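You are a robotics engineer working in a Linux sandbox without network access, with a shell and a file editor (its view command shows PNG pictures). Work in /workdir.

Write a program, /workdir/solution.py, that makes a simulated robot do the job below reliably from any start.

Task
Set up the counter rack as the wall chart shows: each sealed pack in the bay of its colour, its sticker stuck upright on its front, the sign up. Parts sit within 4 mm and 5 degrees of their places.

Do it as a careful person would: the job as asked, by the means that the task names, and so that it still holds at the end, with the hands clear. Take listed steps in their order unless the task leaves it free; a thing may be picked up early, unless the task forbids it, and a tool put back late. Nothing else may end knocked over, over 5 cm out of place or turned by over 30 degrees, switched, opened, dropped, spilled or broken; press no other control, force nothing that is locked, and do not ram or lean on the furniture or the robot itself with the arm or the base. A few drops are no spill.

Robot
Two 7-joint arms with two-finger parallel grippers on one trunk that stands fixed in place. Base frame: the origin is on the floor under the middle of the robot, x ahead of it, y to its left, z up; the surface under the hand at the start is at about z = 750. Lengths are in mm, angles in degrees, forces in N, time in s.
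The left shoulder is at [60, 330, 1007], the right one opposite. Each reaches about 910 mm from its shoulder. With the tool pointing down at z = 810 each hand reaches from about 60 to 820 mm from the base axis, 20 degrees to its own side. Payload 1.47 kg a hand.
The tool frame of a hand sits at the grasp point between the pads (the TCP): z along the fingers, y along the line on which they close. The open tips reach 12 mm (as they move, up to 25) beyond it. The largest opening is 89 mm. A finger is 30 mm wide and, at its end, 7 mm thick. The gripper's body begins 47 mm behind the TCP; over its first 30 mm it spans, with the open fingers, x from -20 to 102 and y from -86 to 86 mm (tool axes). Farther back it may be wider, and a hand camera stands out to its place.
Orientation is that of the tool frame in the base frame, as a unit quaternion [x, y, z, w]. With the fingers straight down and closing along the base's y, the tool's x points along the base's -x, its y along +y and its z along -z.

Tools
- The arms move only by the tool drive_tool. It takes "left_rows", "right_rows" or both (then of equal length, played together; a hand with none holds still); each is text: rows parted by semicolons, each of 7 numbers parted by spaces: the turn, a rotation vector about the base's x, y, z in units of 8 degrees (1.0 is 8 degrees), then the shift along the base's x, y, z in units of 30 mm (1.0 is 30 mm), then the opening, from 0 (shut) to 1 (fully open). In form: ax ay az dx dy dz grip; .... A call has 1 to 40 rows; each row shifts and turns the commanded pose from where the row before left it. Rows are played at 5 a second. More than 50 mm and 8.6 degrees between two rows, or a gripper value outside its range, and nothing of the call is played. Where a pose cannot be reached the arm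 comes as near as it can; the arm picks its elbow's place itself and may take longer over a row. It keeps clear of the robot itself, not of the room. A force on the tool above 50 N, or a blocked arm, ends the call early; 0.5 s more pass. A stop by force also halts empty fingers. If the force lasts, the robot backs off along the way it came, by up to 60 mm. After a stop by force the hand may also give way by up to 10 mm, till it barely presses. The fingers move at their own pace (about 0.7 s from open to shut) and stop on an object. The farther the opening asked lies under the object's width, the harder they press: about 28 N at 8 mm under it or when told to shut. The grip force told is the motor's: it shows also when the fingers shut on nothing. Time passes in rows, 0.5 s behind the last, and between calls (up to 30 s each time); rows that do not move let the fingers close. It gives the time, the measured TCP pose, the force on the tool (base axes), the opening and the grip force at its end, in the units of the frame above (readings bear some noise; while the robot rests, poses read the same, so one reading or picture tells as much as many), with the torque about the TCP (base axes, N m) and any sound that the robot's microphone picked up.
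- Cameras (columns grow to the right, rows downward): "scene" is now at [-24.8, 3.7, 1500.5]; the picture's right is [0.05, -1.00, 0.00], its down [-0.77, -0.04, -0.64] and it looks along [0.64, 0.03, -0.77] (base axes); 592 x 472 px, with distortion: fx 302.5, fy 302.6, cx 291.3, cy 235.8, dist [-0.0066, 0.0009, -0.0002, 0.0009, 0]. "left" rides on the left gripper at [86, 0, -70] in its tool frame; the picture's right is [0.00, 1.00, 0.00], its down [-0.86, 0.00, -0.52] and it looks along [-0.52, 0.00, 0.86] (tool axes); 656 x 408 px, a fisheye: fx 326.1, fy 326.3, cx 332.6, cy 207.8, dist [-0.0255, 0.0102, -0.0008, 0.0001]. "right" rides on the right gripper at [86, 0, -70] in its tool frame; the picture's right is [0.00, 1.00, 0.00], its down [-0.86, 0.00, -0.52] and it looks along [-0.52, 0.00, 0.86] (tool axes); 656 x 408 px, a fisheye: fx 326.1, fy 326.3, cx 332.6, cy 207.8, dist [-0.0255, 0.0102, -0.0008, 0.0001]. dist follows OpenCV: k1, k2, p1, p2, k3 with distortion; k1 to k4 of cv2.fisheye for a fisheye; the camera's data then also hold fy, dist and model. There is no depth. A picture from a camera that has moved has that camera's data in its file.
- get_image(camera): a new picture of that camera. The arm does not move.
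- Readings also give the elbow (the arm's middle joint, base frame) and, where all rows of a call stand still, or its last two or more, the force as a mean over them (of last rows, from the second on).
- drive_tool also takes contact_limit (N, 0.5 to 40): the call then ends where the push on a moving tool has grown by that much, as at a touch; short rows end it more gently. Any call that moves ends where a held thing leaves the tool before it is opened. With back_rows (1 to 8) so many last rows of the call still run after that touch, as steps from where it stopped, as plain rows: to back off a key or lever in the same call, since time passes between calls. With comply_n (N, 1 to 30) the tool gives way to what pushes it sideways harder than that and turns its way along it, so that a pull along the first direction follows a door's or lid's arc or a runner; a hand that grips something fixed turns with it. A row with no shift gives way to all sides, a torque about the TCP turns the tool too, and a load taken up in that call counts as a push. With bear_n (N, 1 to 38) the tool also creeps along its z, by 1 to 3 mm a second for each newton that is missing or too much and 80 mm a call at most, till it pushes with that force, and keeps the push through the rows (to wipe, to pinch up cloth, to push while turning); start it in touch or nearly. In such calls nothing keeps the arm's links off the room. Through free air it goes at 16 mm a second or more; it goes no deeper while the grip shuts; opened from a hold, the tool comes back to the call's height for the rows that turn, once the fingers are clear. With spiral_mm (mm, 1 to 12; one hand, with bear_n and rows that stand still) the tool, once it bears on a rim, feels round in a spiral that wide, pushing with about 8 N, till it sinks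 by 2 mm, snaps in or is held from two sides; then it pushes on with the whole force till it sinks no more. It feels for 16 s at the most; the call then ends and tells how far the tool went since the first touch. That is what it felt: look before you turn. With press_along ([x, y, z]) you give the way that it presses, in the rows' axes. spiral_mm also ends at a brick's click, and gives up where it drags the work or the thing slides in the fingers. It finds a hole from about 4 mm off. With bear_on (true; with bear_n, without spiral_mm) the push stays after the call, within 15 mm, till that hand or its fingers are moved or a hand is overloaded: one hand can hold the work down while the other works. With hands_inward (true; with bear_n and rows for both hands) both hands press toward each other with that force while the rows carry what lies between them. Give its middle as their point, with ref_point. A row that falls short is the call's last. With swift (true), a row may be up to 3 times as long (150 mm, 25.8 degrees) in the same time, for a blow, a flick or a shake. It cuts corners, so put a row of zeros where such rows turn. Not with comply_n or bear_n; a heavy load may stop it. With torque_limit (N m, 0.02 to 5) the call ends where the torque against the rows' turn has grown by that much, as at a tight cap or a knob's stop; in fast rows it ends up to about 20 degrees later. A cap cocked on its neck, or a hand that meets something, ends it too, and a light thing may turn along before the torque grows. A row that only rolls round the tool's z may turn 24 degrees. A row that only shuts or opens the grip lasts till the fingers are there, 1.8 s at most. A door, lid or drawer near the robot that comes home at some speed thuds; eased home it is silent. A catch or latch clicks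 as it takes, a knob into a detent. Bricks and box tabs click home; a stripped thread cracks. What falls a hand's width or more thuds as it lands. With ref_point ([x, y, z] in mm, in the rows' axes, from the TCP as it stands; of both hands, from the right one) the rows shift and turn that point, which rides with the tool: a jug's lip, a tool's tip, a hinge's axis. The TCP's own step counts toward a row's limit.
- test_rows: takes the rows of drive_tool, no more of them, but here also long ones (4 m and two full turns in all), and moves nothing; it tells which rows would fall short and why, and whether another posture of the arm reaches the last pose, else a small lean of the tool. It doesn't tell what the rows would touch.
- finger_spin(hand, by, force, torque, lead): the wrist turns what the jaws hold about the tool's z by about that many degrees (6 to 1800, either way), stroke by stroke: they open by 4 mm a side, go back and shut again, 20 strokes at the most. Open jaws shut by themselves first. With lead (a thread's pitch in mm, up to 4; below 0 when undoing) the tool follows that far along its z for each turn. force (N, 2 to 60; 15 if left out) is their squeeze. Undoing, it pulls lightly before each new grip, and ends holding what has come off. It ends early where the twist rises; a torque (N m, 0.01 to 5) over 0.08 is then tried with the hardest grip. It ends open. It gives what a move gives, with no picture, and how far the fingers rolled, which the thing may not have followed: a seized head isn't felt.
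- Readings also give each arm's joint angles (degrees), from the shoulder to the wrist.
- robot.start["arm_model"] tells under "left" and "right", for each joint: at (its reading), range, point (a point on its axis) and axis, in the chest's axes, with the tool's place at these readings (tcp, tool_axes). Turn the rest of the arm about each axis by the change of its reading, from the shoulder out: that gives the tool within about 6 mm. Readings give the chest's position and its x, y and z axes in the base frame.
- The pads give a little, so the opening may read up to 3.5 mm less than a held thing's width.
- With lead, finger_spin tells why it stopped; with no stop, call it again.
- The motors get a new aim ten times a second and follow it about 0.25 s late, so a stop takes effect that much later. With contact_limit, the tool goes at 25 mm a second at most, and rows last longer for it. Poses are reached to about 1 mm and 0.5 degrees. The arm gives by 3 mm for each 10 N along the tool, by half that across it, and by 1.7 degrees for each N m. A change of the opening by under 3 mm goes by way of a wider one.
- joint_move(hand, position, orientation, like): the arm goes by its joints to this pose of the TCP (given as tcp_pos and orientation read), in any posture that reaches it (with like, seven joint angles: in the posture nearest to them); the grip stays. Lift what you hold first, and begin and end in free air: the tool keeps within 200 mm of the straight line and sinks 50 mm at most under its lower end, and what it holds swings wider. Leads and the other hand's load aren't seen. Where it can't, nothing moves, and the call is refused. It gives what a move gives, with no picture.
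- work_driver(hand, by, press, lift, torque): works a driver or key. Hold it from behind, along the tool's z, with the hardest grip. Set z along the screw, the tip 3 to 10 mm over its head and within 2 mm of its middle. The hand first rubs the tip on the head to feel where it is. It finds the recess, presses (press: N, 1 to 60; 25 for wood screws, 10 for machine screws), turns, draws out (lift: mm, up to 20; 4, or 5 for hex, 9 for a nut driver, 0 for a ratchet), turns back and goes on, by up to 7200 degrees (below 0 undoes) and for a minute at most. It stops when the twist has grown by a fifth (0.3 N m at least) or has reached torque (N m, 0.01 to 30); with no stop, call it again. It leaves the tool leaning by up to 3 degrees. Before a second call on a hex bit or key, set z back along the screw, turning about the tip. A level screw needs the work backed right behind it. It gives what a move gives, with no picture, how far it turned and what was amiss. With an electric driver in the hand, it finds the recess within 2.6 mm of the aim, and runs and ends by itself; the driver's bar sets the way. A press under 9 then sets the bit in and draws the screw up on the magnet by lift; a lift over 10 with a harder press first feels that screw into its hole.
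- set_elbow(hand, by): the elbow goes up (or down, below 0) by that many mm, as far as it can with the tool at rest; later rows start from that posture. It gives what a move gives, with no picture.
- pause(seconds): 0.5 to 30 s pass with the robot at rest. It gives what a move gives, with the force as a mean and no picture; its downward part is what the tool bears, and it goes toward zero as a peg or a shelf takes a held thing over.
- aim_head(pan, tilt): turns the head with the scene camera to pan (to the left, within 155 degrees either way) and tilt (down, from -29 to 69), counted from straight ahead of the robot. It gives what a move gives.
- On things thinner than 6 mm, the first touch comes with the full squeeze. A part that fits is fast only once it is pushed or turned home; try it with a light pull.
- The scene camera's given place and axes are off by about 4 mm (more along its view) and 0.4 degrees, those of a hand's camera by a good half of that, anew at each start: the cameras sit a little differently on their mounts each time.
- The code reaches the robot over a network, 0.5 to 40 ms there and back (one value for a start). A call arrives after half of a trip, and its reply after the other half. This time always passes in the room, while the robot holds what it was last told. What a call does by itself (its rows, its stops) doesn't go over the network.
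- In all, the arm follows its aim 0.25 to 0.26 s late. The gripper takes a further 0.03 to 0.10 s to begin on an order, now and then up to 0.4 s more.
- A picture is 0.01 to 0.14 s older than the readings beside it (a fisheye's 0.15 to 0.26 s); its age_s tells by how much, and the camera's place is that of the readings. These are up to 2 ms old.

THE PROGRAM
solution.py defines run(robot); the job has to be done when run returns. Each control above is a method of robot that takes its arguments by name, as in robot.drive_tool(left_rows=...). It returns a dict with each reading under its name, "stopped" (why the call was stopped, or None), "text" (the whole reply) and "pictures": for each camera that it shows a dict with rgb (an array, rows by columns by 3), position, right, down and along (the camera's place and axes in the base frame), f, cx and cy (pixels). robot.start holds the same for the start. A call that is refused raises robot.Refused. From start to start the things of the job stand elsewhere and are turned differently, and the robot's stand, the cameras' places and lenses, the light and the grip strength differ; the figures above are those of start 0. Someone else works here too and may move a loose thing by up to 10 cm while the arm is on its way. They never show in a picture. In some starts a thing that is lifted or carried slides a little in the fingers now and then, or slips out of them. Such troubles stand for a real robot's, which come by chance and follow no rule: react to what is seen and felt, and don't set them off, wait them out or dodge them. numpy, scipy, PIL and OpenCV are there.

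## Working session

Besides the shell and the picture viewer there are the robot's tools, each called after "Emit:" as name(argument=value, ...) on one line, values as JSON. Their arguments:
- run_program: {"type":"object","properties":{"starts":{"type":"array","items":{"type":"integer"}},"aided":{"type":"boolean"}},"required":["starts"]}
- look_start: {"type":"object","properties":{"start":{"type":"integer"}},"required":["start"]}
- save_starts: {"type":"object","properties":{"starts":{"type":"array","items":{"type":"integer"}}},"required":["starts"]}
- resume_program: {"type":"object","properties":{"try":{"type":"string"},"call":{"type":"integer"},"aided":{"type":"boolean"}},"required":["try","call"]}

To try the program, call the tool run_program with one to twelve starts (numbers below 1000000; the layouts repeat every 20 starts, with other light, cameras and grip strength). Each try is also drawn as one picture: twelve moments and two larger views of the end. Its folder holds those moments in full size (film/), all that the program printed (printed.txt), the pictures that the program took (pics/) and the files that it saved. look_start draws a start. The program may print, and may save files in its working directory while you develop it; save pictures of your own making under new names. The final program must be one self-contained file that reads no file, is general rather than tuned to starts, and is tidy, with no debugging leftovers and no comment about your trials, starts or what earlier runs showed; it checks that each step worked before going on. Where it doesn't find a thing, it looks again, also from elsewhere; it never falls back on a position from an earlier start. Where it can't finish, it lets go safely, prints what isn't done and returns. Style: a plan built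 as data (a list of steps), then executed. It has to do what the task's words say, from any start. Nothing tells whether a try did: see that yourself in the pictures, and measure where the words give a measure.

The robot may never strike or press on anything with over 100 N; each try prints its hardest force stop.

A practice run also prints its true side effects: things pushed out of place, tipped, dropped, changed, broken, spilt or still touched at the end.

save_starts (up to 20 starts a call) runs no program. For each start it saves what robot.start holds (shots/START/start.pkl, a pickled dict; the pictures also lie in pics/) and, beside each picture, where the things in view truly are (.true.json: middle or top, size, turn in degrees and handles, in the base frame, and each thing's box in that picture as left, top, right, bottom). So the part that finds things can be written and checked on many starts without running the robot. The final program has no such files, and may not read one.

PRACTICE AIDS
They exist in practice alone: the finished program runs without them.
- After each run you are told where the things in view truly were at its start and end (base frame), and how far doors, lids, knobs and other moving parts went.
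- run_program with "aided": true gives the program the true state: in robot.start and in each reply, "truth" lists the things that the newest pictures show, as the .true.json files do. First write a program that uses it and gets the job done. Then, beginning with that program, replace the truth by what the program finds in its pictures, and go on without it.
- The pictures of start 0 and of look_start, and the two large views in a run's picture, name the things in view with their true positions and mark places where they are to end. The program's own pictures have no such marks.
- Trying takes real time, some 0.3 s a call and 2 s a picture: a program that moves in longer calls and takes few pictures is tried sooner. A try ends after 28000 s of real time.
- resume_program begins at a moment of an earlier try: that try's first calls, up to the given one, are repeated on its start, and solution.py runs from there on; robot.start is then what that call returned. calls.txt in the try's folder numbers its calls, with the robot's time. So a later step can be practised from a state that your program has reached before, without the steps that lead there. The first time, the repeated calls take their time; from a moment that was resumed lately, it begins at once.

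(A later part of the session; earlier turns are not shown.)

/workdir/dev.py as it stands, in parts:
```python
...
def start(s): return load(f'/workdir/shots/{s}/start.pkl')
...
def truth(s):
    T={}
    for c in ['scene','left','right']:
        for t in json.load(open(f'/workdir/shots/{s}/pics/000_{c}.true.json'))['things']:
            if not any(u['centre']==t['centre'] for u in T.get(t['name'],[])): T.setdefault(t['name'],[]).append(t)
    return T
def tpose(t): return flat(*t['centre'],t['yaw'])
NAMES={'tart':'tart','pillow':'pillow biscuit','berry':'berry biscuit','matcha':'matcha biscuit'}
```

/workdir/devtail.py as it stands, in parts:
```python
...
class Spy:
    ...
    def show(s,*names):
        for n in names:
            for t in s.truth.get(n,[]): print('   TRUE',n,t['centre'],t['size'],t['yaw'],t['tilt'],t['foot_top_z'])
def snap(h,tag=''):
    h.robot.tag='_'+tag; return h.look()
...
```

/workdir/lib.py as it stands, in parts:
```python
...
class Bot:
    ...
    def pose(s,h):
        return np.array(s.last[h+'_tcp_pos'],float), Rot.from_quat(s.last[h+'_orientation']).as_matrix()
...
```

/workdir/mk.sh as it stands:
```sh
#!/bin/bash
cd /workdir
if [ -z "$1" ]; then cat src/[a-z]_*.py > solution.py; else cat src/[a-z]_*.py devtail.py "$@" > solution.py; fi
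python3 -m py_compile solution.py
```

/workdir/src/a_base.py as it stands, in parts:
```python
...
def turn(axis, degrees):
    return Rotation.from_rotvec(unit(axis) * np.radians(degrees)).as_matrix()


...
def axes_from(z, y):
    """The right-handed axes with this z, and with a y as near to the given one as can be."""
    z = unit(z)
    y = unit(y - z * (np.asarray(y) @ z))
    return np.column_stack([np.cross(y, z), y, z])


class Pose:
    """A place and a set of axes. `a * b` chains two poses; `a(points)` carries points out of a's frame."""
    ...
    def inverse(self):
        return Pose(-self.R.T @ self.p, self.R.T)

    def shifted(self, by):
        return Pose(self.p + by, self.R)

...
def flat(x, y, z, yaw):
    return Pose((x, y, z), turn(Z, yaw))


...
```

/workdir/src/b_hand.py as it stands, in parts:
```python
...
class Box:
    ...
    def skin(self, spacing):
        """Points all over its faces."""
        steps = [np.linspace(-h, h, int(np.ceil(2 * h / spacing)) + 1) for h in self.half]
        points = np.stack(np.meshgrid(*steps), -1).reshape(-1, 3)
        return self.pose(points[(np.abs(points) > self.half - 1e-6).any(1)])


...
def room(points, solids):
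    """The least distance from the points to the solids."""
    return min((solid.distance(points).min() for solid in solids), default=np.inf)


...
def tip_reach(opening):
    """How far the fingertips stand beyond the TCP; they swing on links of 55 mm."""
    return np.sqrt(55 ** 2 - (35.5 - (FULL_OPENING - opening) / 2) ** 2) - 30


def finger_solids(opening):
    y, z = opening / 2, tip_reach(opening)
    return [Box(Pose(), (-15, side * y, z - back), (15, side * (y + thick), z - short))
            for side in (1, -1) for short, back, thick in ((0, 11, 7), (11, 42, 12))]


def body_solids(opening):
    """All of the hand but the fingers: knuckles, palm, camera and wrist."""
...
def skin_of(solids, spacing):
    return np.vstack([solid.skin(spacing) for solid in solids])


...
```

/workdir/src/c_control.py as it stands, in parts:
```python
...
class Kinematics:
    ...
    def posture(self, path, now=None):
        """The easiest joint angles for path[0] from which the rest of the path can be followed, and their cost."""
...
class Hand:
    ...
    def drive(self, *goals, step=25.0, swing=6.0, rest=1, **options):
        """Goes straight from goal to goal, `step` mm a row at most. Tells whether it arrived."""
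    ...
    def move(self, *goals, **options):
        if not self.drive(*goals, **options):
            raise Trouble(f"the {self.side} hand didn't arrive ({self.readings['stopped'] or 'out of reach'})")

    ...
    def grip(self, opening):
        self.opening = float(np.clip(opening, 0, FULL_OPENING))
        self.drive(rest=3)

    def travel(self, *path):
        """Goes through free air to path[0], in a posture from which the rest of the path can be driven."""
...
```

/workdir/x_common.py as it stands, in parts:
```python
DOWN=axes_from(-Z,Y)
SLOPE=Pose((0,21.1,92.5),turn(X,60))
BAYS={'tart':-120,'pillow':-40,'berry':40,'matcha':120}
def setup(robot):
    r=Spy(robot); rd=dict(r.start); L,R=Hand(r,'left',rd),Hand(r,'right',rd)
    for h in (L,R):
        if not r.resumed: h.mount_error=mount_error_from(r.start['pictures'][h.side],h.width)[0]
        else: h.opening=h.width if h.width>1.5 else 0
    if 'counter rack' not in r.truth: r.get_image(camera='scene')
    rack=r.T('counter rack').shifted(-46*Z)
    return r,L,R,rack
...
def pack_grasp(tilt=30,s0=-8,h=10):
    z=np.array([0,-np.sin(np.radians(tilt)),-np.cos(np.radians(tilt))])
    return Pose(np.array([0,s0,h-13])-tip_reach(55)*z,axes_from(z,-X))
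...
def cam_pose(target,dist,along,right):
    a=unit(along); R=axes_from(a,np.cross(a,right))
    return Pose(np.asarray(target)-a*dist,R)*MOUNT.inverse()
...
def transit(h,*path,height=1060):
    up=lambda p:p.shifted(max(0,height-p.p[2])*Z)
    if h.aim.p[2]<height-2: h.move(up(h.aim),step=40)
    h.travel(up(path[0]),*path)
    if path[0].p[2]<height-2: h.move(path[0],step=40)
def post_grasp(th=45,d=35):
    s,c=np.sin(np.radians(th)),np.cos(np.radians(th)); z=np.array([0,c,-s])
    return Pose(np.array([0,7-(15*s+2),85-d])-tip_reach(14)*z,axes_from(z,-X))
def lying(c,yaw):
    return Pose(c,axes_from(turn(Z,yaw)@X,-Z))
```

View /workdir/tmp/a.png

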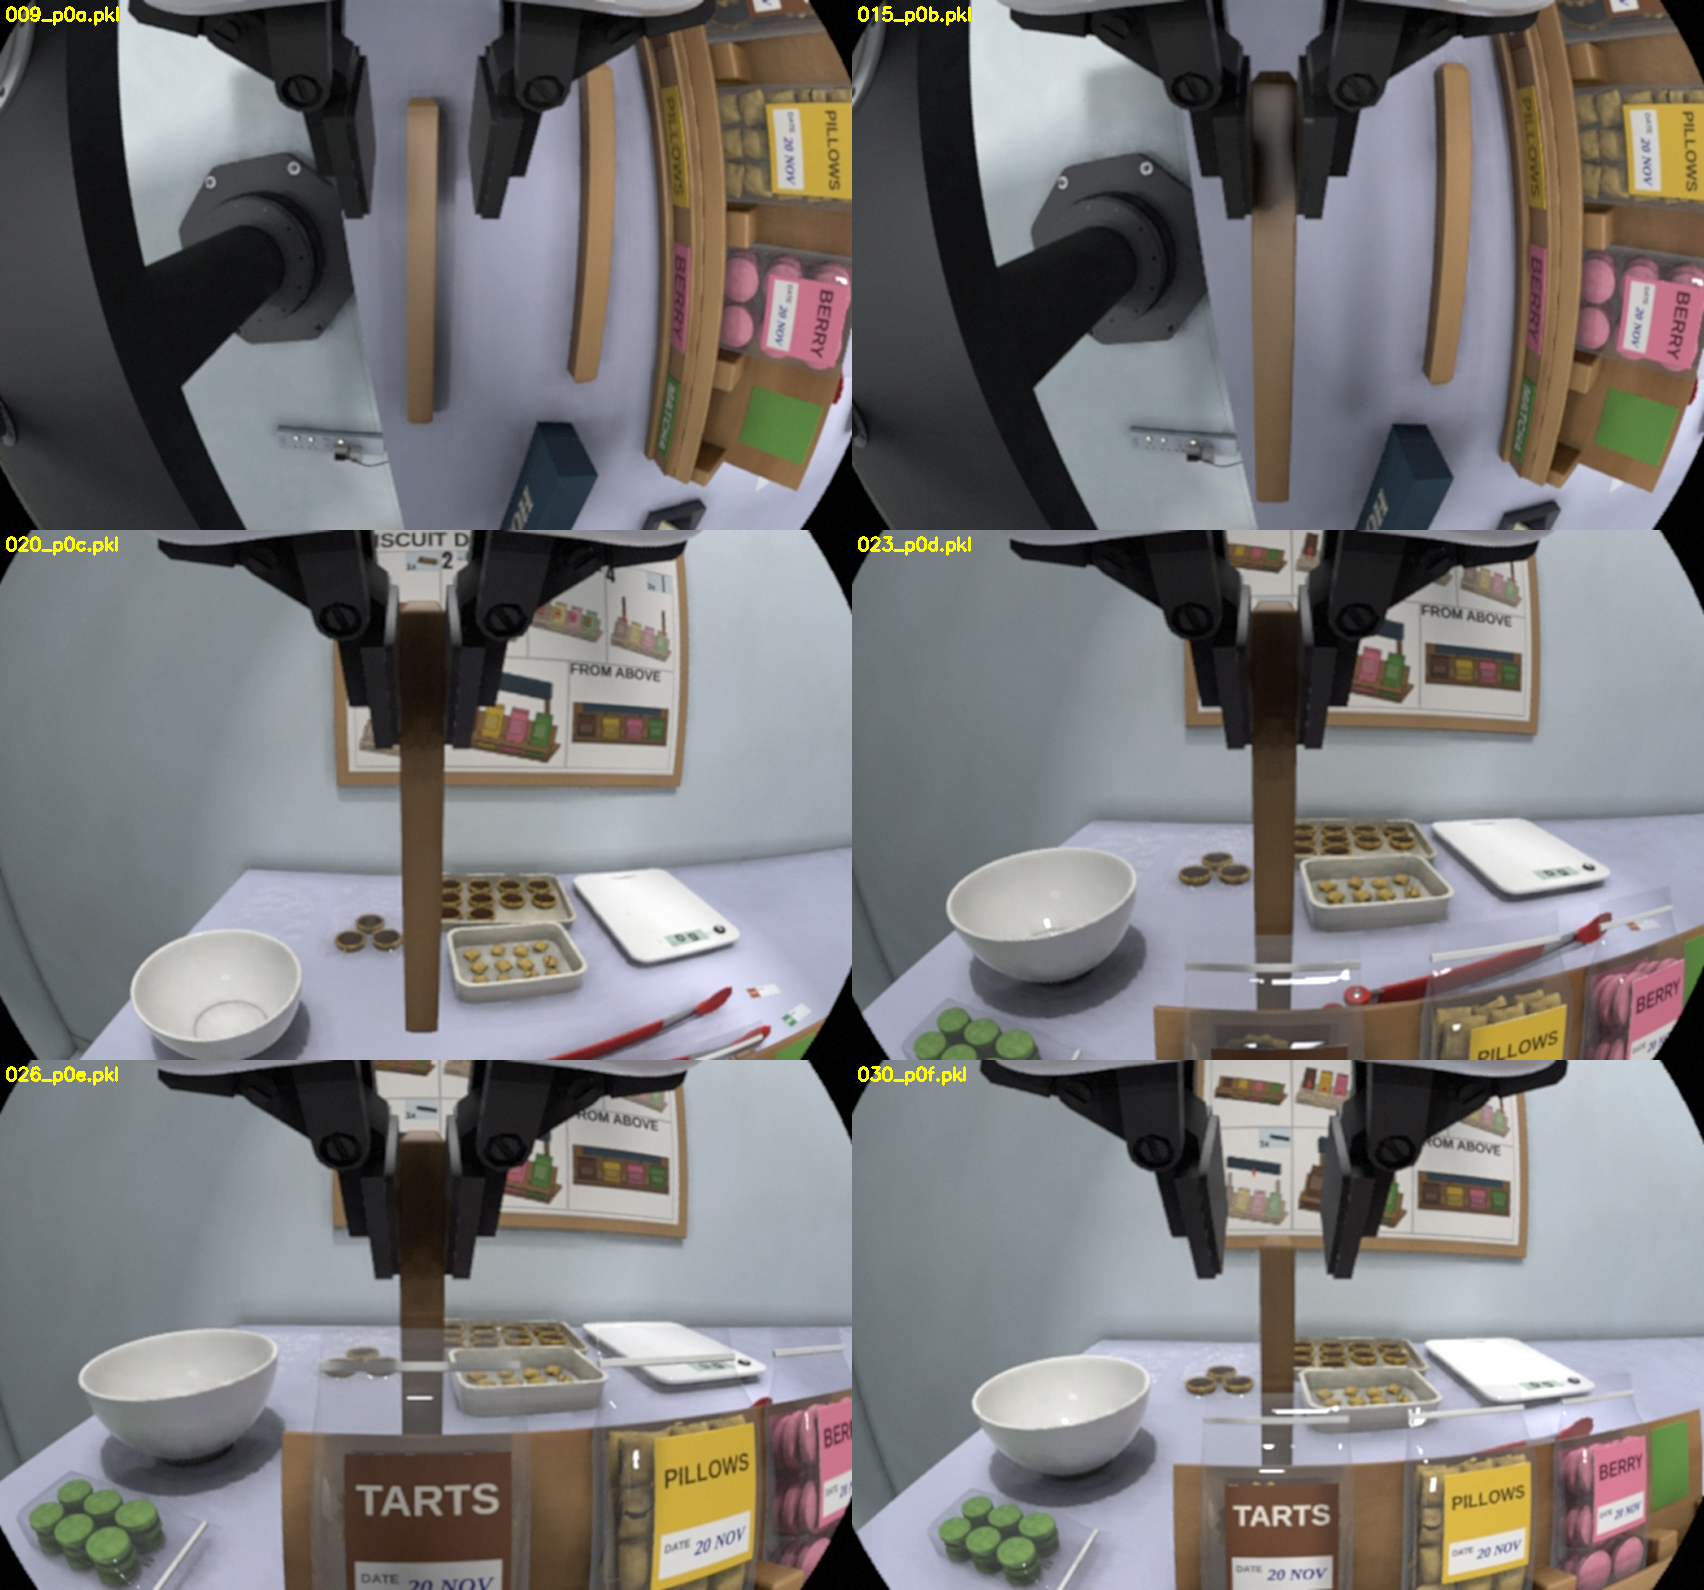

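```bash
cd /workdir && ./py - <<'E'
exec(open('dev.py').read()); exec(open('x_common.py').read())
def rack_solids(rack):
    S=rack*SLOPE
    return [Box(rack,(-164,-59,0),(164,59,12)),Box(S,(-164,-95,-6),(164,0,0)),Box(S,(-164,-95,0),(164,-62,34))]+[Box(S,(u-28,-86,0),(u+28,28,26)) for u in BAYS.values()]
rack=flat(576,125,750,-88); sol=rack_solids(rack)
Q=lying((476,121,757),84.8); g=Q*post_grasp()
for dz in (20,12,0):
  for i,b in enumerate(body_solids(30)+finger_solids(30)):
    d=room(g.shifted(dz*Z)(b.skin(4)),sol)
    if d<12: print(dz,i,round(d,1))
print(g.p)
for th in (45,40,35,30,25):
  for yaw in (84.8,264.8):
    print(th,yaw,[round(room((lying((476,121,757),yaw)*post_grasp(th,d))(skin_of(body_solids(26),4)),sol),1) for d in (25,35,45)])
E
```

```text
20 1 0.5
20 2 5.1
20 3 10.8
20 11 9.3
12 1 -1.7
12 2 1.1
12 3 3.0
12 10 11.8
12 11 8.2
0 1 -8.6
0 2 -4.9
0 3 -6.7
0 10 10.7
0 11 5.4
[482.13 188.37 780.26]
45 84.8 [np.float64(-9.7), np.float64(-9.2), np.float64(-8.1)]
45 264.8 [np.float64(3.8), np.float64(2.7), np.float64(1.6)]
40 84.8 [np.float64(-7.4), np.float64(-7.6), np.float64(-6.5)]
40 264.8 [np.float64(5.1), np.float64(4.0), np.float64(2.9)]
35 84.8 [np.float64(-5.3), np.float64(-6.0), np.float64(-5.0)]
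35 264.8 [np.float64(6.1), np.float64(5.0), np.float64(4.0)]
30 84.8 [np.float64(-4.0), np.float64(-4.5), np.float64(-3.6)]
30 264.8 [np.float64(6.9), np.float64(5.9), np.float64(5.0)]
25 84.8 [np.float64(-2.9), np.float64(-3.3), np.float64(-2.9)]
25 264.8 [np.float64(7.8), np.float64(7.0), np.float64(6.3)]
```

```bash
cd /workdir && cat > tmp/g1.py <<'E'
exec(open('dev.py').read()); exec(open('x_common.py').read())
class Cyl:
    def __init__(s,c,r,h): s.c,s.r,s.h=np.array(c),r,h
    def distance(s,P):
        b=np.stack([np.linalg.norm(P[:,:2]-s.c[:2],axis=1)-s.r,P[:,2]-750-s.h],-1)
        return np.linalg.norm(np.maximum(b,0),axis=-1)+np.minimum(b.max(-1),0)
def rack_solids(rack):
    S=rack*SLOPE
    return [Box(rack,(-164,-59,0),(164,59,12)),Box(S,(-164,-95,-6),(164,0,0)),Box(S,(-164,-95,0),(164,-62,34))]
skin=skin_of(body_solids(66)+finger_solids(66),6)
for s in range(20):
    T=truth(s); rack=tpose(T['counter rack'][0]).shifted(-46*Z)
    bowl=T.get('weighing bowl',[None])[0]
    P={k:tpose(T['sealed %s pack'%n][0]) for k,n in NAMES.items() if 'sealed %s pack'%n in T}
    print(s,'bowl',bowl and bowl['centre'][:2])
    for k,p in P.items():
        fixed=rack_solids(rack)+([Cyl(bowl['centre'],75,68)] if bowl else [])
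        oth=[Box(q,(-28,-57,-13),(28,57,13)) for j,q in P.items() if j!=k]
        res=[]
        for tilt,s0 in ((30,-8),(15,-8),(45,-8),(45,10),(60,-8),(60,10),(0,-40),(-30,-40),(-50,-40)):
            g=p*pack_grasp(tilt,s0,max(10,15*abs(np.sin(np.radians(tilt)))+2))
            pts=np.vstack([(g*Pose(-d*Z))(skin) for d in (0,25,50)])
            res.append((room(pts,fixed),room(pts,oth)))
        res=np.array(res)
        if res[0].min()<6: print('   ',k,np.round(p.p[:2]),round(T['sealed %s pack'%NAMES[k]][0]['yaw']),'bowl rel',bowl and np.round(p.inverse()(bowl['centre'])[:2]),'fixed',np.round(res[:,0]).astype(int),'packs',np.round(res[:,1]).astype(int))
E
./py tmp/g1.py
```

```text
0 bowl None
    pillow [483. 229.] -173 bowl rel None fixed [  6  13  -2  -2 -10 -11  26  30  34] packs [ 86  84  89 106  92 110  53   6 -13]
    matcha [644. 352.] 177 bowl rel None fixed [  3  34  -3  -3  -3  -3  93 134 138] packs [ 7  7  7 12  8 14 10 12 11]
1 bowl None
2 bowl None
    pillow [454. 294.] -180 bowl rel None fixed [ 6 11  0  0 -9 -8 36 40 44] packs [ 70  68  73  91  76  94  35   6 -13]
3 bowl [670.0, 320.0]
    matcha [548. 303.] 178 bowl rel [-121.  -21.] fixed [ -8 -10  -5  -3  -3  -7 -10  -7   2] packs [ 2  3  6 13  8 16  4  6  6]
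4 bowl None
    tart [613. 355.] -180 bowl rel None fixed [ 79 109  43  30   2  -3 168 202 205] packs [ 1  1  1  1 -1  1  1  1  1]
    berry [539. 370.] -180 bowl rel None fixed [119 144  83  75  53  48 197 220 224] packs [ 1  1  1  1 -1 -3  1  1  4]
5 bowl None
6 bowl None
    tart [609. 282.] -178 bowl rel None fixed [ 53  82  22  11  -2  -7 140 171 175] packs [ 6  6  5  3  0  3 11 12 12]
7 bowl None
8 bowl None
9 bowl None
    tart [516. 318.] 178 bowl rel None fixed [ 53  85  17  15  -2  -8 142 180 184] packs [ 2  2  2  3  0  1  6 11 14]
    pillow [436. 141.] -175 bowl rel None fixed [  1   6  -4  -4 -11 -11  18  23  27] packs [ 56  54  59  77  62  80  21   6 -12]
    matcha [592. 279.] -179 bowl rel None fixed [ 12  42   2  -2  -3  -3 101 140 145] packs [4 3 4 5 4 6 1 1 0]
10 bowl [770.0, 370.0]
    tart [570. 402.] 179 bowl rel [-201.   29.] fixed [45 46 40 27 -1 -5 60 79 92] packs [ 0  1  0  1 -1 -1 10 11  8]
    matcha [645. 333.] -178 bowl rel [-126.  -33.] fixed [-2 -4 -3 -3 -3 -5 -9 -7 -3] packs [ 4  2  7 16  8 19  0  0 -1]
11 bowl [670.0, 370.0]
    tart [472. 373.] -177 bowl rel [-198.   13.] fixed [ 42  42  14   3 -11 -16  51  67  79] packs [ 2  3  2  0 -1 -1  6  7 10]
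    matcha [548. 353.] 178 bowl rel [-121.  -21.] fixed [ -8 -10  -5  -3  -3  -3 -10  -7   2] packs [ 1  1  0 -1 -1 -1  4  5  6]
12 bowl None
    berry [516. 297.] 175 bowl rel None fixed [121 145  98  87  78  69 190 197 201] packs [6 5 7 8 2 2 3 5 8]
    matcha [692. 232.] -176 bowl rel None fixed [ -2  23  -3  -3  -5 -10  82 119 123] packs [22 21 21 23 21 24 20 18 11]
13 bowl [720.0, 270.0]
    matcha [600. 242.] -178 bowl rel [-121.  -24.] fixed [ -7 -10  -4  -3  -3  -3 -11  -7   0] packs [11 11 10 12  7 12 11 10  7]
14 bowl None
15 bowl None
    matcha [692. 216.] -180 bowl rel None fixed [ -3  13  -3  -3  -3  -6  72 112 116] packs [13 13 13 16 13 18 14 14 10]
16 bowl [770.0, 270.0]
    matcha [649. 279.] -180 bowl rel [-121.    9.] fixed [-16 -13 -17 -10 -17  -6  -5  12  16] packs [10 10 12 15  7 10 15 21 23]
17 bowl [670.0, 320.0]
    matcha [543. 280.] -180 bowl rel [-127.  -40.] fixed [ 2 -3 -3 -3 -3 -3 -9 -9 -7] packs [30 30 30 34 31 37 32 30 22]
18 bowl None
19 bowl [720.0, 270.0]
    matcha [593. 249.] 171 bowl rel [-122.  -41.] fixed [ -3  -4  -3  -3 -11 -14 -10 -11 -10] packs [ 4  5  4  4  4  4 12 14 14]
```

```bash
cd /workdir && grep -n "" runs/018_start2/calls.txt | sed -n '266,274p'; cat > x12.py <<'E'
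def drag(r,h,c,top,along,by,name,n=3):
    h.grip(0); g=Pose((c[0],c[1],top+24.4),axes_from(-Z,along))
    transit(h,g.shifted(40*Z),g); h.move(g.shifted(4*Z),step=10)
    h.drive(rest=8,bear_n=n); h.aim=h.pose; print('touch',h.pose.p[2]-24.4-top,h.force)
    h.drive(h.aim.shifted(by),step=4,bear_n=n); h.aim=h.pose; print('dragged',h.pose.p-g.p,h.force)
    h.move(h.aim.shifted(10*Z),h.aim.shifted(80*Z)); snap(h,'drag'); r.show(name)
def do_post(r,h,o,rack,Q,u,tag):
    G=post_grasp(); g=Q*G; h.opening=30
    transit(h,g.shifted(60*Z),g); h.grip(30); snap(h,tag+'a')
    h.move(g.shifted(20*Z)); h.move(g,step=6,contact_limit=5); h.grip(0); h.move(g.shifted(60*Z),step=15); snap(h,tag+'b'); r.show('sign post')
    at=lambda z:rack*Pose((u,44.3,z+85))*G
    transit(h,at(140),at(10),height=1130); snap(h,tag+'c'); r.show('sign post')
    h.move(at(55)); snap(h,tag+'d'); r.show('sign post')
    h.drive(at(5),step=4,contact_limit=5); print('depth',(rack.inverse()*h.pose*G.inverse()).p-85*Z); snap(h,tag+'e'); r.show('sign post')
    h.grip(30); h.move(h.aim*Pose(-50*Z),step=12); snap(h,tag+'f'); r.show('sign post','counter rack')
    for i in range(len(r.truth['sign post'])): print(rack.inverse()(r.T('sign post',i).p))
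    transit(h,Pose((330,560*(1 if h.side=='left' else -1),1080),DOWN))
def run(robot):
    r,L,R,rack=setup(robot); r.verbose=True
    r.get_image(camera='scene'); r.show('sign post','shop sign','counter rack','sealed matcha biscuit pack')
    P=r.T('sealed matcha biscuit pack')
    drag(r,L,P((0,-15,0)),776,Y,np.array([-70,10,0]),'sealed matcha biscuit pack')
    drag(r,L,(476,121),764,turn(Z,84.8)@X,np.array([-50,0,0]),'sign post')
    c=[t['centre'] for t in r.truth['sign post'] if t['centre'][2]<770][0]
    print(c)
    do_post(r,L,R,rack,lying(c,84.8),120,'p1')
    r.get_image(camera='scene')
    S=r.T('shop sign'); R.grip(60)
    transit(R,Pose(S.p+(0,0,200),DOWN)); snap(R,'sign0')
    g=S*Pose((0,0,26-22+tip_reach(23)),axes_from(-Z,-Y))
    print(g.R)
    R.grip(40)
    transit(R,g.shifted(60*Z),g); snap(R,'sign1')
    R.move(g,step=8,contact_limit=5); R.grip(0); R.move(g.shifted(60*Z),step=15); snap(R,'sign2'); r.show('shop sign')
    R.move(g.shifted(300*Z))
E
./mk.sh x_common.py x12.py
```

```text
266:266 356.1 s drive_tool
267:267 357.1 s pause
268:268 357.1 s get_image
269:269 358.6 s drive_tool
270:270 364.9 s joint_move
271:271 370.5 s joint_move
272:272 372.5 s drive_tool
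273:273 373.6 s drive_tool
274:274 374.6 s pause
```

Emit:
resume_program(try="018_start2", call=270, aided=true)

```text
start 2: the program ran to its end; ended at 476 s after 67 calls; force stops 0; side effects: show sign is still touched; picture: runs/019_start2/film.png
truly, at the start (base frame, mm): counter rack middle [576.0, 125.0, 796.0], turned -88.0 degrees; sealed tart pack middle [516.0, 441.0, 763.0], turned -179.0 degrees; tart sticker middle [563.0, -195.0, 805.0], turned -97.0 degrees; sealed pillow biscuit pack middle [454.0, 294.0, 763.0], turned -180.0 degrees; pillow biscuit sticker middle [551.0, -294.0, 805.0], turned -97.0 degrees; sealed berry biscuit pack middle [424.0, 449.0, 763.0], turned 171.0 degrees; berry biscuit sticker middle [569.0, -145.0, 805.0], turned -97.0 degrees; sealed matcha biscuit pack middle [598.0, 403.0, 763.0], turned 178.0 degrees; matcha biscuit sticker middle [557.0, -244.0, 805.0], turned -97.0 degrees; sign post middle [385.0, 109.0, 757.0], turned -142.0 degrees; sign post middle [476.0, 121.0, 757.0], turned -134.0 degrees; shop sign middle [423.0, -123.0, 776.0], turned -104.0 degrees; sticker stand middle [560.0, -220.0, 780.0], turned -97.0 degrees; mix label middle [685.0, -130.0, 750.0], turned -78.0 degrees; tart label middle [735.0, -115.0, 750.0], turned -98.0 degrees; tongs middle [700.0, 75.0, 765.0], turned -84.0 degrees
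truly, at the end (base frame, mm): counter rack middle [576.0, 125.0, 796.0], turned -88.0 degrees; sealed tart pack middle [568.0, 246.0, 824.0], turned -88.0 degrees; tart sticker middle [557.0, 243.0, 831.0], turned -88.0 degrees; sealed pillow biscuit pack middle [571.0, 165.0, 824.0], turned -88.0 degrees; pillow biscuit sticker middle [560.0, 163.0, 831.0], turned -88.0 degrees; sealed berry biscuit pack middle [574.0, 85.0, 824.0], turned -88.0 degrees; berry biscuit sticker middle [563.0, 85.0, 831.0], turned -88.0 degrees; sealed matcha biscuit pack middle [529.0, 415.0, 763.0], turned 178.0 degrees; matcha biscuit sticker middle [557.0, -244.0, 805.0], turned -97.0 degrees; sign post middle [616.0, 246.0, 847.0], turned 2.0 degrees; sign post middle [626.0, 7.0, 847.0], turned 2.0 degrees; shop sign middle [422.0, -124.0, 1077.0], turned -104.0 degrees; sticker stand middle [560.0, -220.0, 780.0], turned -97.0 degrees; mix label middle [685.0, -130.0, 750.0], turned -78.0 degrees; backing paper middle [685.0, -130.0, 750.0], turned -78.0 degrees
 1060.0]
  #38 drive l [600.4, 5.9, 958.1] F [0.6, -0.2, -0.5] T [-0.02, 0.01, 0.0] w 14.0 28.0  
   TRUE sign post [616.0, 246.0, 847.0] [14.0, 14.0, 170.0] 2.0 180 [762.0, 932.0]
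   TRUE sign post [625.0, 7.0, 890.0] [14.0, 14.0, 170.0] 2.0 180 [805.0, 975.0]
  #41 drive l [601.9, 5.7, 915.4] F [0.0, -0.7, -0.2] T [-0.01, -0.08, 0.02] w 14.0 28.0 stopped in row 14 (left hand): the force on the tool changed 
depth [120.1  45.2  12.8]
   TRUE sign post [616.0, 246.0, 847.0] [14.0, 14.0, 170.0] 2.0 180 [762.0, 932.0]
   TRUE sign post [626.0, 7.0, 847.0] [14.0, 14.0, 170.0] 2.0 180 [762.0, 932.0]
  #44 drive l [601.9, 5.6, 915.4] F [-0.6, -0.1, 0.1] T [-0.01, 0.02, 0.01] w 30.0 0.0  
  #45 drive l [566.8, 6.1, 949.8] F [0.6, 0.2, 0.5] T [0.01, 0.01, -0.01] w 30.0 0.1  
   TRUE sign post [616.0, 246.0, 847.0] [14.0, 14.0, 170.0] 2.0 180 [762.0, 932.0]
   TRUE sign post [626.0, 7.0, 847.0] [14.0, 14.0, 170.0] 2.0 180 [762.0, 932.0]
   TRUE counter rack [576.0, 125.0, 796.0] [328.0, 118.0, 92.0] -88.0 0 [750.0, 842.0]
[-119.5   44.2   97. ]
[119.7  45.9  97. ]
  #48 drive l [568.9, 3.4, 1060.3] F [0.4, -0.8, -0.6] T [0.02, 0.02, -0.02] w 30.0 0.1  
  #49 joint l [330.4, 560.5, 1080.3] F [0.8, -0.7, -0.2] T [0.03, 0.0, 0.0] w 30.0 0.0  [-40 -24   0 122   0  82 140]
  #51 drive r [329.8, -559.8, 1079.9] F [0.1, 0.1, 0.1] T [0.0, -0.03, 0.01] w 59.9 0.1  
  #52 joint r [422.6, -122.4, 1059.6] F [-1.2, 0.3, 0.4] T [-0.01, 0.0, -0.02] w 59.9 0.0  [  29  -12    1  114    0   78 -150]
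  #53 drive r [422.1, -126.3, 974.7] F [0.3, -0.5, -0.2] T [0.0, 0.01, -0.03] w 59.9 0.1  
[[-0.2 -1.   0. ]
 [-1.   0.2  0. ]
 [ 0.   0.  -1. ]]
  #56 drive r [422.3, -126.1, 975.2] F [0.3, 0.8, -0.5] T [-0.02, -0.01, -0.03] w 39.8 0.1  
  #57 drive r [422.6, -123.1, 1060.5] F [-0.8, -0.6, 0.7] T [0.01, -0.01, 0.0] w 39.8 0.1  
  #58 joint r [422.7, -122.8, 1059.7] F [0.0, 0.2, -0.4] T [0.0, 0.02, -0.01] w 39.8 0.1  [ 23 -12   6 114   1  78 132]
  #59 drive r [422.5, -122.9, 862.5] F [0.1, 0.6, 0.4] T [-0.03, -0.03, 0.0] w 39.8 0.1  
  #62 drive r [422.0, -123.3, 803.8] F [-1.1, -0.7, -1.1] T [-0.01, -0.01, -0.01] w 39.8 0.0  
  #63 drive r [422.0, -123.0, 804.8] F [0.1, -0.5, 2.2] T [0.18, -0.03, 0.04] w 23.4 27.6  
  #64 drive r [422.0, -125.7, 863.6] F [-0.1, 0.2, -1.5] T [0.01, -0.02, 0.02] w 23.4 28.2  
   TRUE shop sign [422.0, -126.0, 835.0] [263.0, 23.0, 52.0] -104.0 0 [809.0, 861.0]
  #67 drive r [421.8, -123.8, 1106.1] F [-0.1, 0.4, -1.5] T [-0.01, 0.01, -0.01] w 23.4 28.0
```

```bash
cd /workdir && head -34 runs/019_start2/printed.txt | cut -c1-200; ls runs/019_start2/*.pkl; cat > x13.py <<'E'
def run(robot):
    r,L,R,rack=setup(robot); r.verbose=True; R.opening=0
    r.get_image(camera='scene'); r.show('shop sign')
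    S=r.T('shop sign'); G=S.inverse()*R.pose; print(G.p,G.R)
    G=Pose((0,0,4+tip_reach(23)),axes_from(-Z,-Y))
    at=lambda z:rack*Pose((0,45,z+26))*G
    L.grip(89)
    R.move(R.aim.shifted(30*Z))
    e=S((-120,0,4))
    L.travel(cam_pose(e,230,(0.25,-1,0.25),X)); snap(L,'under')
    transit(L,Pose((330,560,1080),DOWN))
    R.move(at(260),step=30); snap(R,'s260')
    R.move(at(195)); snap(R,'s195'); r.show('shop sign')
    R.drive(at(140),step=3,contact_limit=5); print('depth',(rack.inverse()*R.pose*G.inverse()).p-26*Z); snap(R,'sdown'); r.show('shop sign','sign post')
    R.aim=R.pose
    R.drive(rest=10,bear_n=8); print('depth',(rack.inverse()*R.pose*G.inverse()).p-26*Z); r.show('shop sign'); R.aim=R.pose
    R.grip(45); R.move(R.aim.shifted(60*Z)); snap(R,'sdone'); r.show('shop sign','sign post','counter rack')
    print(rack.inverse()(r.T('shop sign').p))
    transit(R,Pose((330,-560,1080),DOWN),height=1120)
    r.get_image(camera='scene')
E
./mk.sh x_common.py x13.py; tail -1 runs/019_start2/calls.txt
```

```text
   TRUE sign post [616.0, 246.0, 847.0] [14.0, 14.0, 170.0] 2.0 180 [762.0, 932.0]
   TRUE sign post [476.0, 121.0, 757.0] [14.0, 14.0, 170.0] -134.0 90 [750.0, 764.0]
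   TRUE shop sign [423.0, -123.0, 776.0] [263.0, 23.0, 52.0] -104.0 0 [750.0, 802.0]
   TRUE counter rack [576.0, 125.0, 796.0] [328.0, 118.0, 92.0] -88.0 0 [750.0, 842.0]
   TRUE sealed matcha biscuit pack [598.0, 403.0, 763.0] [56.0, 114.0, 26.0] 178.0 0 [750.0, 776.0]
  #2 drive l [329.7, 560.0, 1080.0] F [0.6, 0.6, 0.4] T [0.01, 0.0, -0.06] w 0.0 23.0  
  #3 joint l [598.2, 418.4, 1060.4] F [0.6, 0.0, -0.7] T [0.0, -0.02, 0.01] w 0.0 22.3  [ 28  18 -46  85  13  83 162]
  #4 drive l [598.8, 414.7, 840.2] F [-0.6, 0.0, -0.4] T [0.02, -0.01, 0.05] w 0.0 22.5  
  #5 drive l [598.6, 417.2, 805.1] F [0.0, -0.5, 0.2] T [-0.01, 0.01, 0.01] w 0.0 22.7  
  #6 drive l [599.0, 417.5, 800.3] F [0.5, -0.6, 3.5] T [-0.02, 0.01, 0.0] w 0.0 21.4  
touch -0.10000000000002274 [ 0.5 -0.6  3.5]
  #7 drive l [528.6, 428.7, 800.1] F [1.6, -0.1, 2.4] T [-0.01, -0.01, -0.02] w 0.0 22.3  
dragged [-69.9  10.7  -0.3] [ 1.6 -0.1  2.4]
  #8 drive l [527.6, 426.9, 877.9] F [0.7, 0.3, -0.4] T [-0.03, 0.0, 0.02] w 0.0 23.2  
   TRUE sealed matcha biscuit pack [529.0, 415.0, 763.0] [56.0, 114.0, 26.0] 178.0 0 [750.0, 776.0]
  #11 drive l [527.5, 426.9, 877.6] F [0.1, 1.0, 0.3] T [0.01, 0.0, -0.03] w 0.0 22.6  
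  #12 drive l [527.5, 426.2, 1059.6] F [-0.4, -0.8, -0.1] T [-0.02, -0.01, 0.01] w 0.0 22.5  
  #13 joint l [476.3, 120.6, 1060.1] F [0.8, -0.2, 0.5] T [0.0, -0.03, -0.02] w 0.0 22.6  [  31   -3   -4  105    0   78 -158]
  #14 drive l [475.3, 117.0, 829.0] F [0.4, -1.1, -0.8] T [-0.02, 0.02, 0.0] w 0.0 22.9  
  #15 drive l [475.9, 119.9, 793.3] F [0.2, -0.1, 0.9] T [0.0, 0.02, -0.01] w 0.0 22.5  
  #16 drive l [476.5, 119.4, 788.3] F [-1.1, 0.5, 3.8] T [0.02, 0.07, -0.02] w 0.0 21.8  
touch -0.10000000000002274 [-1.1  0.5  3.8]
  #17 drive l [426.7, 119.7, 788.0] F [-0.4, 0.7, 2.8] T [0.04, -0.02, -0.03] w 0.0 22.3  
dragged [-49.3  -1.3  -0.4] [-0.4  0.7  2.8]
  #18 drive l [426.7, 118.8, 865.8] F [0.1, 1.1, 0.4] T [0.03, 0.05, 0.01] w 0.0 22.8  
   TRUE sign post [616.0, 246.0, 847.0] [14.0, 14.0, 170.0] 2.0 180 [762.0, 932.0]
   TRUE sign post [429.0, 122.0, 757.0] [14.0, 14.0, 170.0] -106.0 90 [750.0, 764.0]
[429.0, 122.0, 757.0]
  #21 drive l [425.7, 118.5, 1062.3] F [-0.2, -0.1, 0.0] T [0.03, 0.02, -0.02] w 30.1 0.0  
  #22 joint l [435.3, 189.5, 1059.9] F [0.4, 0.5, 0.2] T [0.03, 0.0, -0.01] w 30.1 0.1  [  -3  -16   -1  127   45   81 -111]
  #23 drive l [434.9, 187.2, 839.5] F [0.0, 0.8, 0.3] T [-0.01, 0.0, -0.02] w 30.1 0.0  
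  #24 drive l [435.1, 187.2, 840.0] F [-0.2, 0.1, 0.5] T [-0.04, 0.03, -0.01] w 30.1 0.1  
  #27 drive l [434.8, 187.1, 801.3] F [-0.8, 1.1, -0.1] T [0.0, -0.01, 0.01] w 30.1 0.0  
  #28 drive l [436.2, 188.7, 781.1] F [-0.5, 0.4, -0.4] T [0.02, -0.03, -0.03] w 30.1 0.1  
runs/019_start2/001.pkl
runs/019_start2/010_drag.pkl
runs/019_start2/020_drag.pkl
runs/019_start2/026_p1a.pkl
runs/019_start2/032_p1b.pkl
runs/019_start2/037_p1c.pkl
runs/019_start2/040_p1d.pkl
runs/019_start2/043_p1e.pkl
runs/019_start2/047_p1f.pkl
runs/019_start2/050.pkl
runs/019_start2/055_sign0.pkl
runs/019_start2/061_sign1.pkl
runs/019_start2/066_sign2.pkl
337 475.9 s drive_tool
```

```bash
cd /workdir && sed -i 's/(0.25,-1,0.25),X)/(0.25,-1,0.3),-X)/' x13.py && ./mk.sh x_common.py x13.py
```

```text
(no output)
```

Emit:
resume_program(try="019_start2", call=337, aided=true)

```text
start 2: the program crashed; ended at 479 s after 4 calls; force stops 0; side effects: show sign is still touched; picture: runs/020_start2/film.png
truly, at the start (base frame, mm): counter rack middle [576.0, 125.0, 796.0], turned -88.0 degrees; sealed tart pack middle [516.0, 441.0, 763.0], turned -179.0 degrees; tart sticker middle [563.0, -195.0, 805.0], turned -97.0 degrees; sealed pillow biscuit pack middle [454.0, 294.0, 763.0], turned -180.0 degrees; pillow biscuit sticker middle [551.0, -294.0, 805.0], turned -97.0 degrees; sealed berry biscuit pack middle [424.0, 449.0, 763.0], turned 171.0 degrees; berry biscuit sticker middle [569.0, -145.0, 805.0], turned -97.0 degrees; sealed matcha biscuit pack middle [598.0, 403.0, 763.0], turned 178.0 degrees; matcha biscuit sticker middle [557.0, -244.0, 805.0], turned -97.0 degrees; sign post middle [385.0, 109.0, 757.0], turned -142.0 degrees; sign post middle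 [476.0, 121.0, 757.0], turned -134.0 degrees; shop sign middle [423.0, -123.0, 776.0], turned -104.0 degrees; sticker stand middle [560.0, -220.0, 780.0], turned -97.0 degrees; mix label middle [685.0, -130.0, 750.0], turned -78.0 degrees; tart label middle [735.0, -115.0, 750.0], turned -98.0 degrees; tongs middle [700.0, 75.0, 765.0], turned -84.0 degrees
truly, at the end (base frame, mm): counter rack middle [576.0, 125.0, 796.0], turned -88.0 degrees; sealed tart pack middle [568.0, 246.0, 824.0], turned -88.0 degrees; tart sticker middle [557.0, 243.0, 831.0], turned -88.0 degrees; sealed pillow biscuit pack middle [571.0, 165.0, 824.0], turned -88.0 degrees; pillow biscuit sticker middle [560.0, 163.0, 831.0], turned -88.0 degrees; sealed berry biscuit pack middle [574.0, 85.0, 824.0], turned -88.0 degrees; berry biscuit sticker middle [563.0, 85.0, 831.0], turned -88.0 degrees; sealed matcha biscuit pack middle [529.0, 415.0, 763.0], turned 178.0 degrees; matcha biscuit sticker middle [557.0, -244.0, 805.0], turned -97.0 degrees; sign post middle [616.0, 246.0, 847.0], turned 2.0 degrees; sign post middle [625.0, 7.0, 847.0], turned 2.0 degrees; shop sign middle [423.0, -123.0, 1106.0], turned -104.0 degrees; sticker stand middle [560.0, -220.0, 780.0], turned -97.0 degrees
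   TRUE shop sign [422.0, -125.0, 1077.0] [263.0, 23.0, 52.0] -104.0 0 [1051.0, 1103.0]
[-0.1 -0.2 28.8] [[ 1. -0.  0.]
 [-0. -1. -0.]
 [ 0.  0. -1.]]
  #2 drive l [330.2, 559.8, 1080.2] F [-0.7, -0.4, -0.5] T [-0.03, 0.02, -0.03] w 88.5 0.1  
  #3 drive r [423.3, -122.2, 1135.0] F [0.8, 0.5, -1.9] T [0.0, 0.02, 0.01] w 23.0 28.1  
Traceback (most recent call last):
  File "solution.py", line 414, in travel
    reply = self.robot.joint_move(hand=self.side, position=goal.p.tolist(), like=joints.tolist(),
  File "solution.py", line 444, in f
    rep=getattr(s.r,name)(**k); s.n+=1; s.upd(rep)
Refused: it found no way there; nothing moved

During handling of the above exception, another exception occurred:

Traceback (most recent call last):
  File "solution.py", line 534, in run
    L.travel(cam_pose(e,230,(0.25,-1,0.3),-X)); snap(L,'under')
    ~~~~~~~~^^^^^^^^^^^^^^^^^^^^^^^^^^^^^^^^^^
  File "solution.py", line 417, in travel
    raise Trouble(f"the {self.side} arm can't go there ({refusal})")
<run_path>.Trouble: the left arm can't go there (it found no way there; nothing moved)
```

```bash
cd /workdir && sed -i '/cam_pose(e,230/d; /transit(L,Pose((330,560/d' x13.py && ./mk.sh x_common.py x13.py
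```

```text
(no output)
```

Emit:
resume_program(try="019_start2", call=337, aided=true)

```text
start 2: the program crashed; ended at 481 s after 4 calls; force stops 0; side effects: show sign is still touched; picture: runs/021_start2/film.png
truly, at the start (base frame, mm): counter rack middle [576.0, 125.0, 796.0], turned -88.0 degrees; sealed tart pack middle [516.0, 441.0, 763.0], turned -179.0 degrees; tart sticker middle [563.0, -195.0, 805.0], turned -97.0 degrees; sealed pillow biscuit pack middle [454.0, 294.0, 763.0], turned -180.0 degrees; pillow biscuit sticker middle [551.0, -294.0, 805.0], turned -97.0 degrees; sealed berry biscuit pack middle [424.0, 449.0, 763.0], turned 171.0 degrees; berry biscuit sticker middle [569.0, -145.0, 805.0], turned -97.0 degrees; sealed matcha biscuit pack middle [598.0, 403.0, 763.0], turned 178.0 degrees; matcha biscuit sticker middle [557.0, -244.0, 805.0], turned -97.0 degrees; sign post middle [385.0, 109.0, 757.0], turned -142.0 degrees; sign post middle [476.0, 121.0, 757.0], turned -134.0 degrees; shop sign middle [423.0, -123.0, 776.0], turned -104.0 degrees; sticker stand middle [560.0, -220.0, 780.0], turned -97.0 degrees; mix label middle [685.0, -130.0, 750.0], turned -78.0 degrees; tart label middle [735.0, -115.0, 750.0], turned -98.0 degrees; tongs middle [700.0, 75.0, 765.0], turned -84.0 degrees
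truly, at the end (base frame, mm): counter rack middle [576.0, 125.0, 796.0], turned -88.0 degrees; sealed tart pack middle [568.0, 246.0, 824.0], turned -88.0 degrees; tart sticker middle [557.0, 243.0, 831.0], turned -88.0 degrees; sealed pillow biscuit pack middle [571.0, 165.0, 824.0], turned -88.0 degrees; pillow biscuit sticker middle [560.0, 163.0, 831.0], turned -88.0 degrees; sealed berry biscuit pack middle [574.0, 85.0, 824.0], turned -88.0 degrees; berry biscuit sticker middle [563.0, 85.0, 831.0], turned -88.0 degrees; sealed matcha biscuit pack middle [529.0, 415.0, 763.0], turned 178.0 degrees; matcha biscuit sticker middle [557.0, -244.0, 805.0], turned -97.0 degrees; sign post middle [616.0, 246.0, 847.0], turned 2.0 degrees; sign post middle [625.0, 7.0, 847.0], turned 2.0 degrees; shop sign middle [566.0, 59.0, 1055.0], turned -92.0 degrees; tongs middle [700.0, 75.0, 765.0], turned -84.0 degrees; mix label middle [685.0, -130.0, 750.0], turned -78.0 degrees; backing paper middle [685.0, -130.0, 750.0], turned -78.0 degrees; pillow biscuit middle [813.0, 120.0, 759.0], turned 25.0 degrees
   TRUE shop sign [422.0, -125.0, 1077.0] [263.0, 23.0, 52.0] -104.0 0 [1051.0, 1103.0]
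[-0.1 -0.2 28.8] [[ 1. -0.  0.]
 [-0. -1. -0.]
 [ 0.  0. -1.]]
  #2 drive l [330.2, 559.8, 1080.2] F [-0.7, -0.4, -0.5] T [-0.03, 0.02, -0.03] w 88.5 0.1  
  #3 drive r [423.7, -122.0, 1134.7] F [0.0, 0.6, -1.4] T [0.02, 0.04, 0.0] w 23.0 28.0  
  #4 drive r [566.3, 59.3, 1084.0] F [0.6, 0.0, -1.9] T [0.01, -0.02, 0.01] w 23.0 28.0  
Traceback (most recent call last):
  File "solution.py", line 534, in run
    R.move(at(260),step=30); snap(R,'s260')
    ~~~~~~^^^^^^^^^^^^^^^^^
  File "solution.py", line 393, in move
    raise Trouble(f"the {self.side} hand didn't arrive ({self.readings['stopped'] or 'out of reach'})")
<run_path>.Trouble: the right hand didn't arrive (out of reach)
```

```bash
cd /workdir && cat >> x_common.py <<'E'
def sign_grasp(tilt=0,u=0,side=1,deep=22):
    z=turn(Y,tilt)@-Z
    return Pose(np.array([u,0,26-deep])-tip_reach(23)*z,axes_from(z,-side*Y))
E
cat > tmp/g2.py <<'E'
exec(open('dev.py').read()); exec(open('x_common.py').read())
import multiprocessing as mp
def f(c): return ' --' if c==np.inf else '%3d'%c
def one(s):
    st=start(s); K={h:Kinematics(st,h) for h in ('left','right')}
    T=truth(s); rack=tpose(T['counter rack'][0]).shifted(-46*Z); S=tpose(T['shop sign'][0])
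    if S.x[1]>0: S=S*Pose(R=turn(Z,180))
    o='%2d %s sh %s|'%(s,np.round(rack.p[:2]),np.round(K['left'].points[0]))
    o+=' matcha L '+' '.join(f(K['left'].posture([rack*SLOPE*Pose((120,-26+up,13+out))*pack_grasp(t) for up,out in ((50,20),(0,0))])[1]) for t in (15,30,45))
    o+=' postL '+' '.join(f(K[h].posture([rack*Pose((-120,45,z+85))*post_grasp() for z in (60,10)])[1]) for h in K)
    o+=' postR '+' '.join(f(K[h].posture([rack*Pose((120,45,z+85))*post_grasp() for z in (60,10)])[1]) for h in K)
    for side in (1,-1):
        o+=' sign '+' '.join(f(K['right'].posture([rack*Pose((0,45,z+26))*sign_grasp(t,u,side) for z in (200,150)])[1])+'/'+f(K['right'].posture([(S*sign_grasp(t,u,side)).shifted(z*Z) for z in (0,80)])[1]) for t,u in ((0,0),(30,0),(45,0),(60,0),(45,40)))
    return o
with mp.Pool(8) as p: print('\n'.join(p.map(one,range(20))))
E
nproc; time OMP_NUM_THREADS=1 ./py tmp/g2.py
```

```text
2
 0 [601.  83.] sh [  60.  330. 1007.]| matcha L   0   0   0 postL   7   0 postR   0   0 sign  --/  0   0/  0   0/  0   0/  0   0/  0 sign  --/  0   0/  0   0/  0   0/  0   0/  0
 1 [515.  51.] sh [  60.  330. 1007.]| matcha L   0   0   0 postL   1   0 postR   0   0 sign   0/  0   0/  0   0/  0   0/  0   0/  0 sign   0/  0   0/  0   0/  0   0/  7   0/  0
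 2 [576. 125.] sh [  60.  330. 1007.]| matcha L   0   0   0 postL  14   0 postR   0   0 sign  --/  0   0/  0   0/  0   0/  0   0/  0 sign  --/  0   0/  0   0/  0   0/ 10   0/  0
 3 [534.  38.] sh [  60.  330. 1007.]| matcha L   0   0   0 postL   2   0 postR   0   0 sign   0/  0   0/  0   0/  0   0/  0   0/  0 sign   0/  0   0/  0   0/  0   0/  7   0/  0
 4 [676.  18.] sh [  60.  330. 1007.]| matcha L   0   0  10 postL   2   0 postR   0   2 sign  --/  0  --/  0   4/  0   0/  0   1/  0 sign  --/  0  --/  0   4/  0   0/  0   1/  0
 5 [574. -42.] sh [  60.  330. 1007.]| matcha L   0   0   0 postL   1   0 postR   0   2 sign   0/  0   0/  0   0/  0   0/  0   0/  0 sign   0/  0   0/  0   0/  0   0/  2   0/  0
 6 [671. -26.] sh [  60.  330. 1007.]| matcha L   0   0  -- postL   2   0 postR   0   2 sign  --/  0   3/  0   0/  0   0/  0   0/  0 sign  --/  0   2/  0   0/  0   0/  0   0/  0
 7 [628. -66.] sh [  60.  330. 1007.]| matcha L   0   0  72 postL   0   0 postR   0   3 sign  14/  0   0/  0   0/  0   0/  0   0/  0 sign  14/  0   0/  0   0/  0   0/  0   0/  0
 8 [613. -59.] sh [  60.  330. 1007.]| matcha L   0   1  -- postL   0   0 postR   1  12 sign   5/  0   0/  0   0/  0   0/  0   0/  0 sign   6/  0   0/  0   0/  0   0/  1   0/  0
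 9 [565.  -1.] sh [  60.  330. 1007.]| matcha L   0   0   0 postL   0   0 postR   0   5 sign   0/  0   0/  0   0/  0   0/  0   0/  0 sign   0/  0   0/  0   0/  0   0/  1   0/  0
10 [632.  70.] sh [  60.  330. 1007.]| matcha L   0   0   0 postL   3   0 postR   0   0 sign  --/  0   7/  0   0/  0   0/  0   0/  0 sign  --/  0   6/  0   0/  1   0/  0   0/  1
11 [510.  74.] sh [  60.  330. 1007.]| matcha L   0   0   0 postL  17   0 postR   0   0 sign   0/  0   0/  0   0/  0   0/  0   0/  0 sign   0/  0   0/  0   0/  0   0/  7   0/  0
12 [688. -26.] sh [  60.  330. 1007.]| matcha L   0   0  -- postL   1   0 postR   0   2 sign  --/  0  62/  0   4/  0   0/  0   2/  0 sign  --/  0  61/  0   4/  0   0/  0   1/  0
13 [571.  -8.] sh [  60.  330. 1007.]| matcha L   0   0   0 postL   0   0 postR   0   4 sign   0/  0   0/  0   0/  0   0/  0   0/  0 sign   0/  0   0/  0   0/  0   0/  1   0/  0
14 [527. -38.] sh [  60.  330. 1007.]| matcha L   0   0   0 postL   0   0 postR   0   1 sign   0/  1   0/  0   0/  0   0/  0   0/  0 sign   0/  1   0/  0   0/  1   0/  3   0/  1
15 [668. -33.] sh [  60.  330. 1007.]| matcha L   0   0  -- postL   0   0 postR   0   2 sign  --/  0   9/  0   0/  0   0/  0   0/  0 sign  --/  0   8/  0   0/  0   0/  0   0/  0
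16 [601. -17.] sh [  60.  330. 1007.]| matcha L   0   0   0 postL   3   0 postR   0   1 sign  10/  0   0/  0   0/  0   0/  0   0/  0 sign  10/  0   0/  0   0/  0   0/  1   0/  0
17 [522.  -2.] sh [  60.  330. 1007.]| matcha L   0   0   0 postL   0   0 postR   0   4 sign   0/  0   0/  0   0/  0   0/  0   0/  0 sign   0/  0   0/  0   0/  0   0/  7   0/  0
18 [677.  69.] sh [  60.  330. 1007.]| matcha L   0   0   0 postL   2  13 postR   0   0 sign  --/  0  --/  0  13/  0   0/  0   4/  0 sign  --/  0  --/  0  13/  0   0/  0   4/  0
19 [578.  -3.] sh [  60.  330. 1007.]| matcha L   0   0   0 postL   1   0 postR   0   1 sign   1/  0   0/  0   0/  0   0/  0   0/  0 sign   1/  0   0/  0   0/  0   0/  1   0/  0
real	0m52.639s
user	1m37.271s
sys	0m0.768s
```

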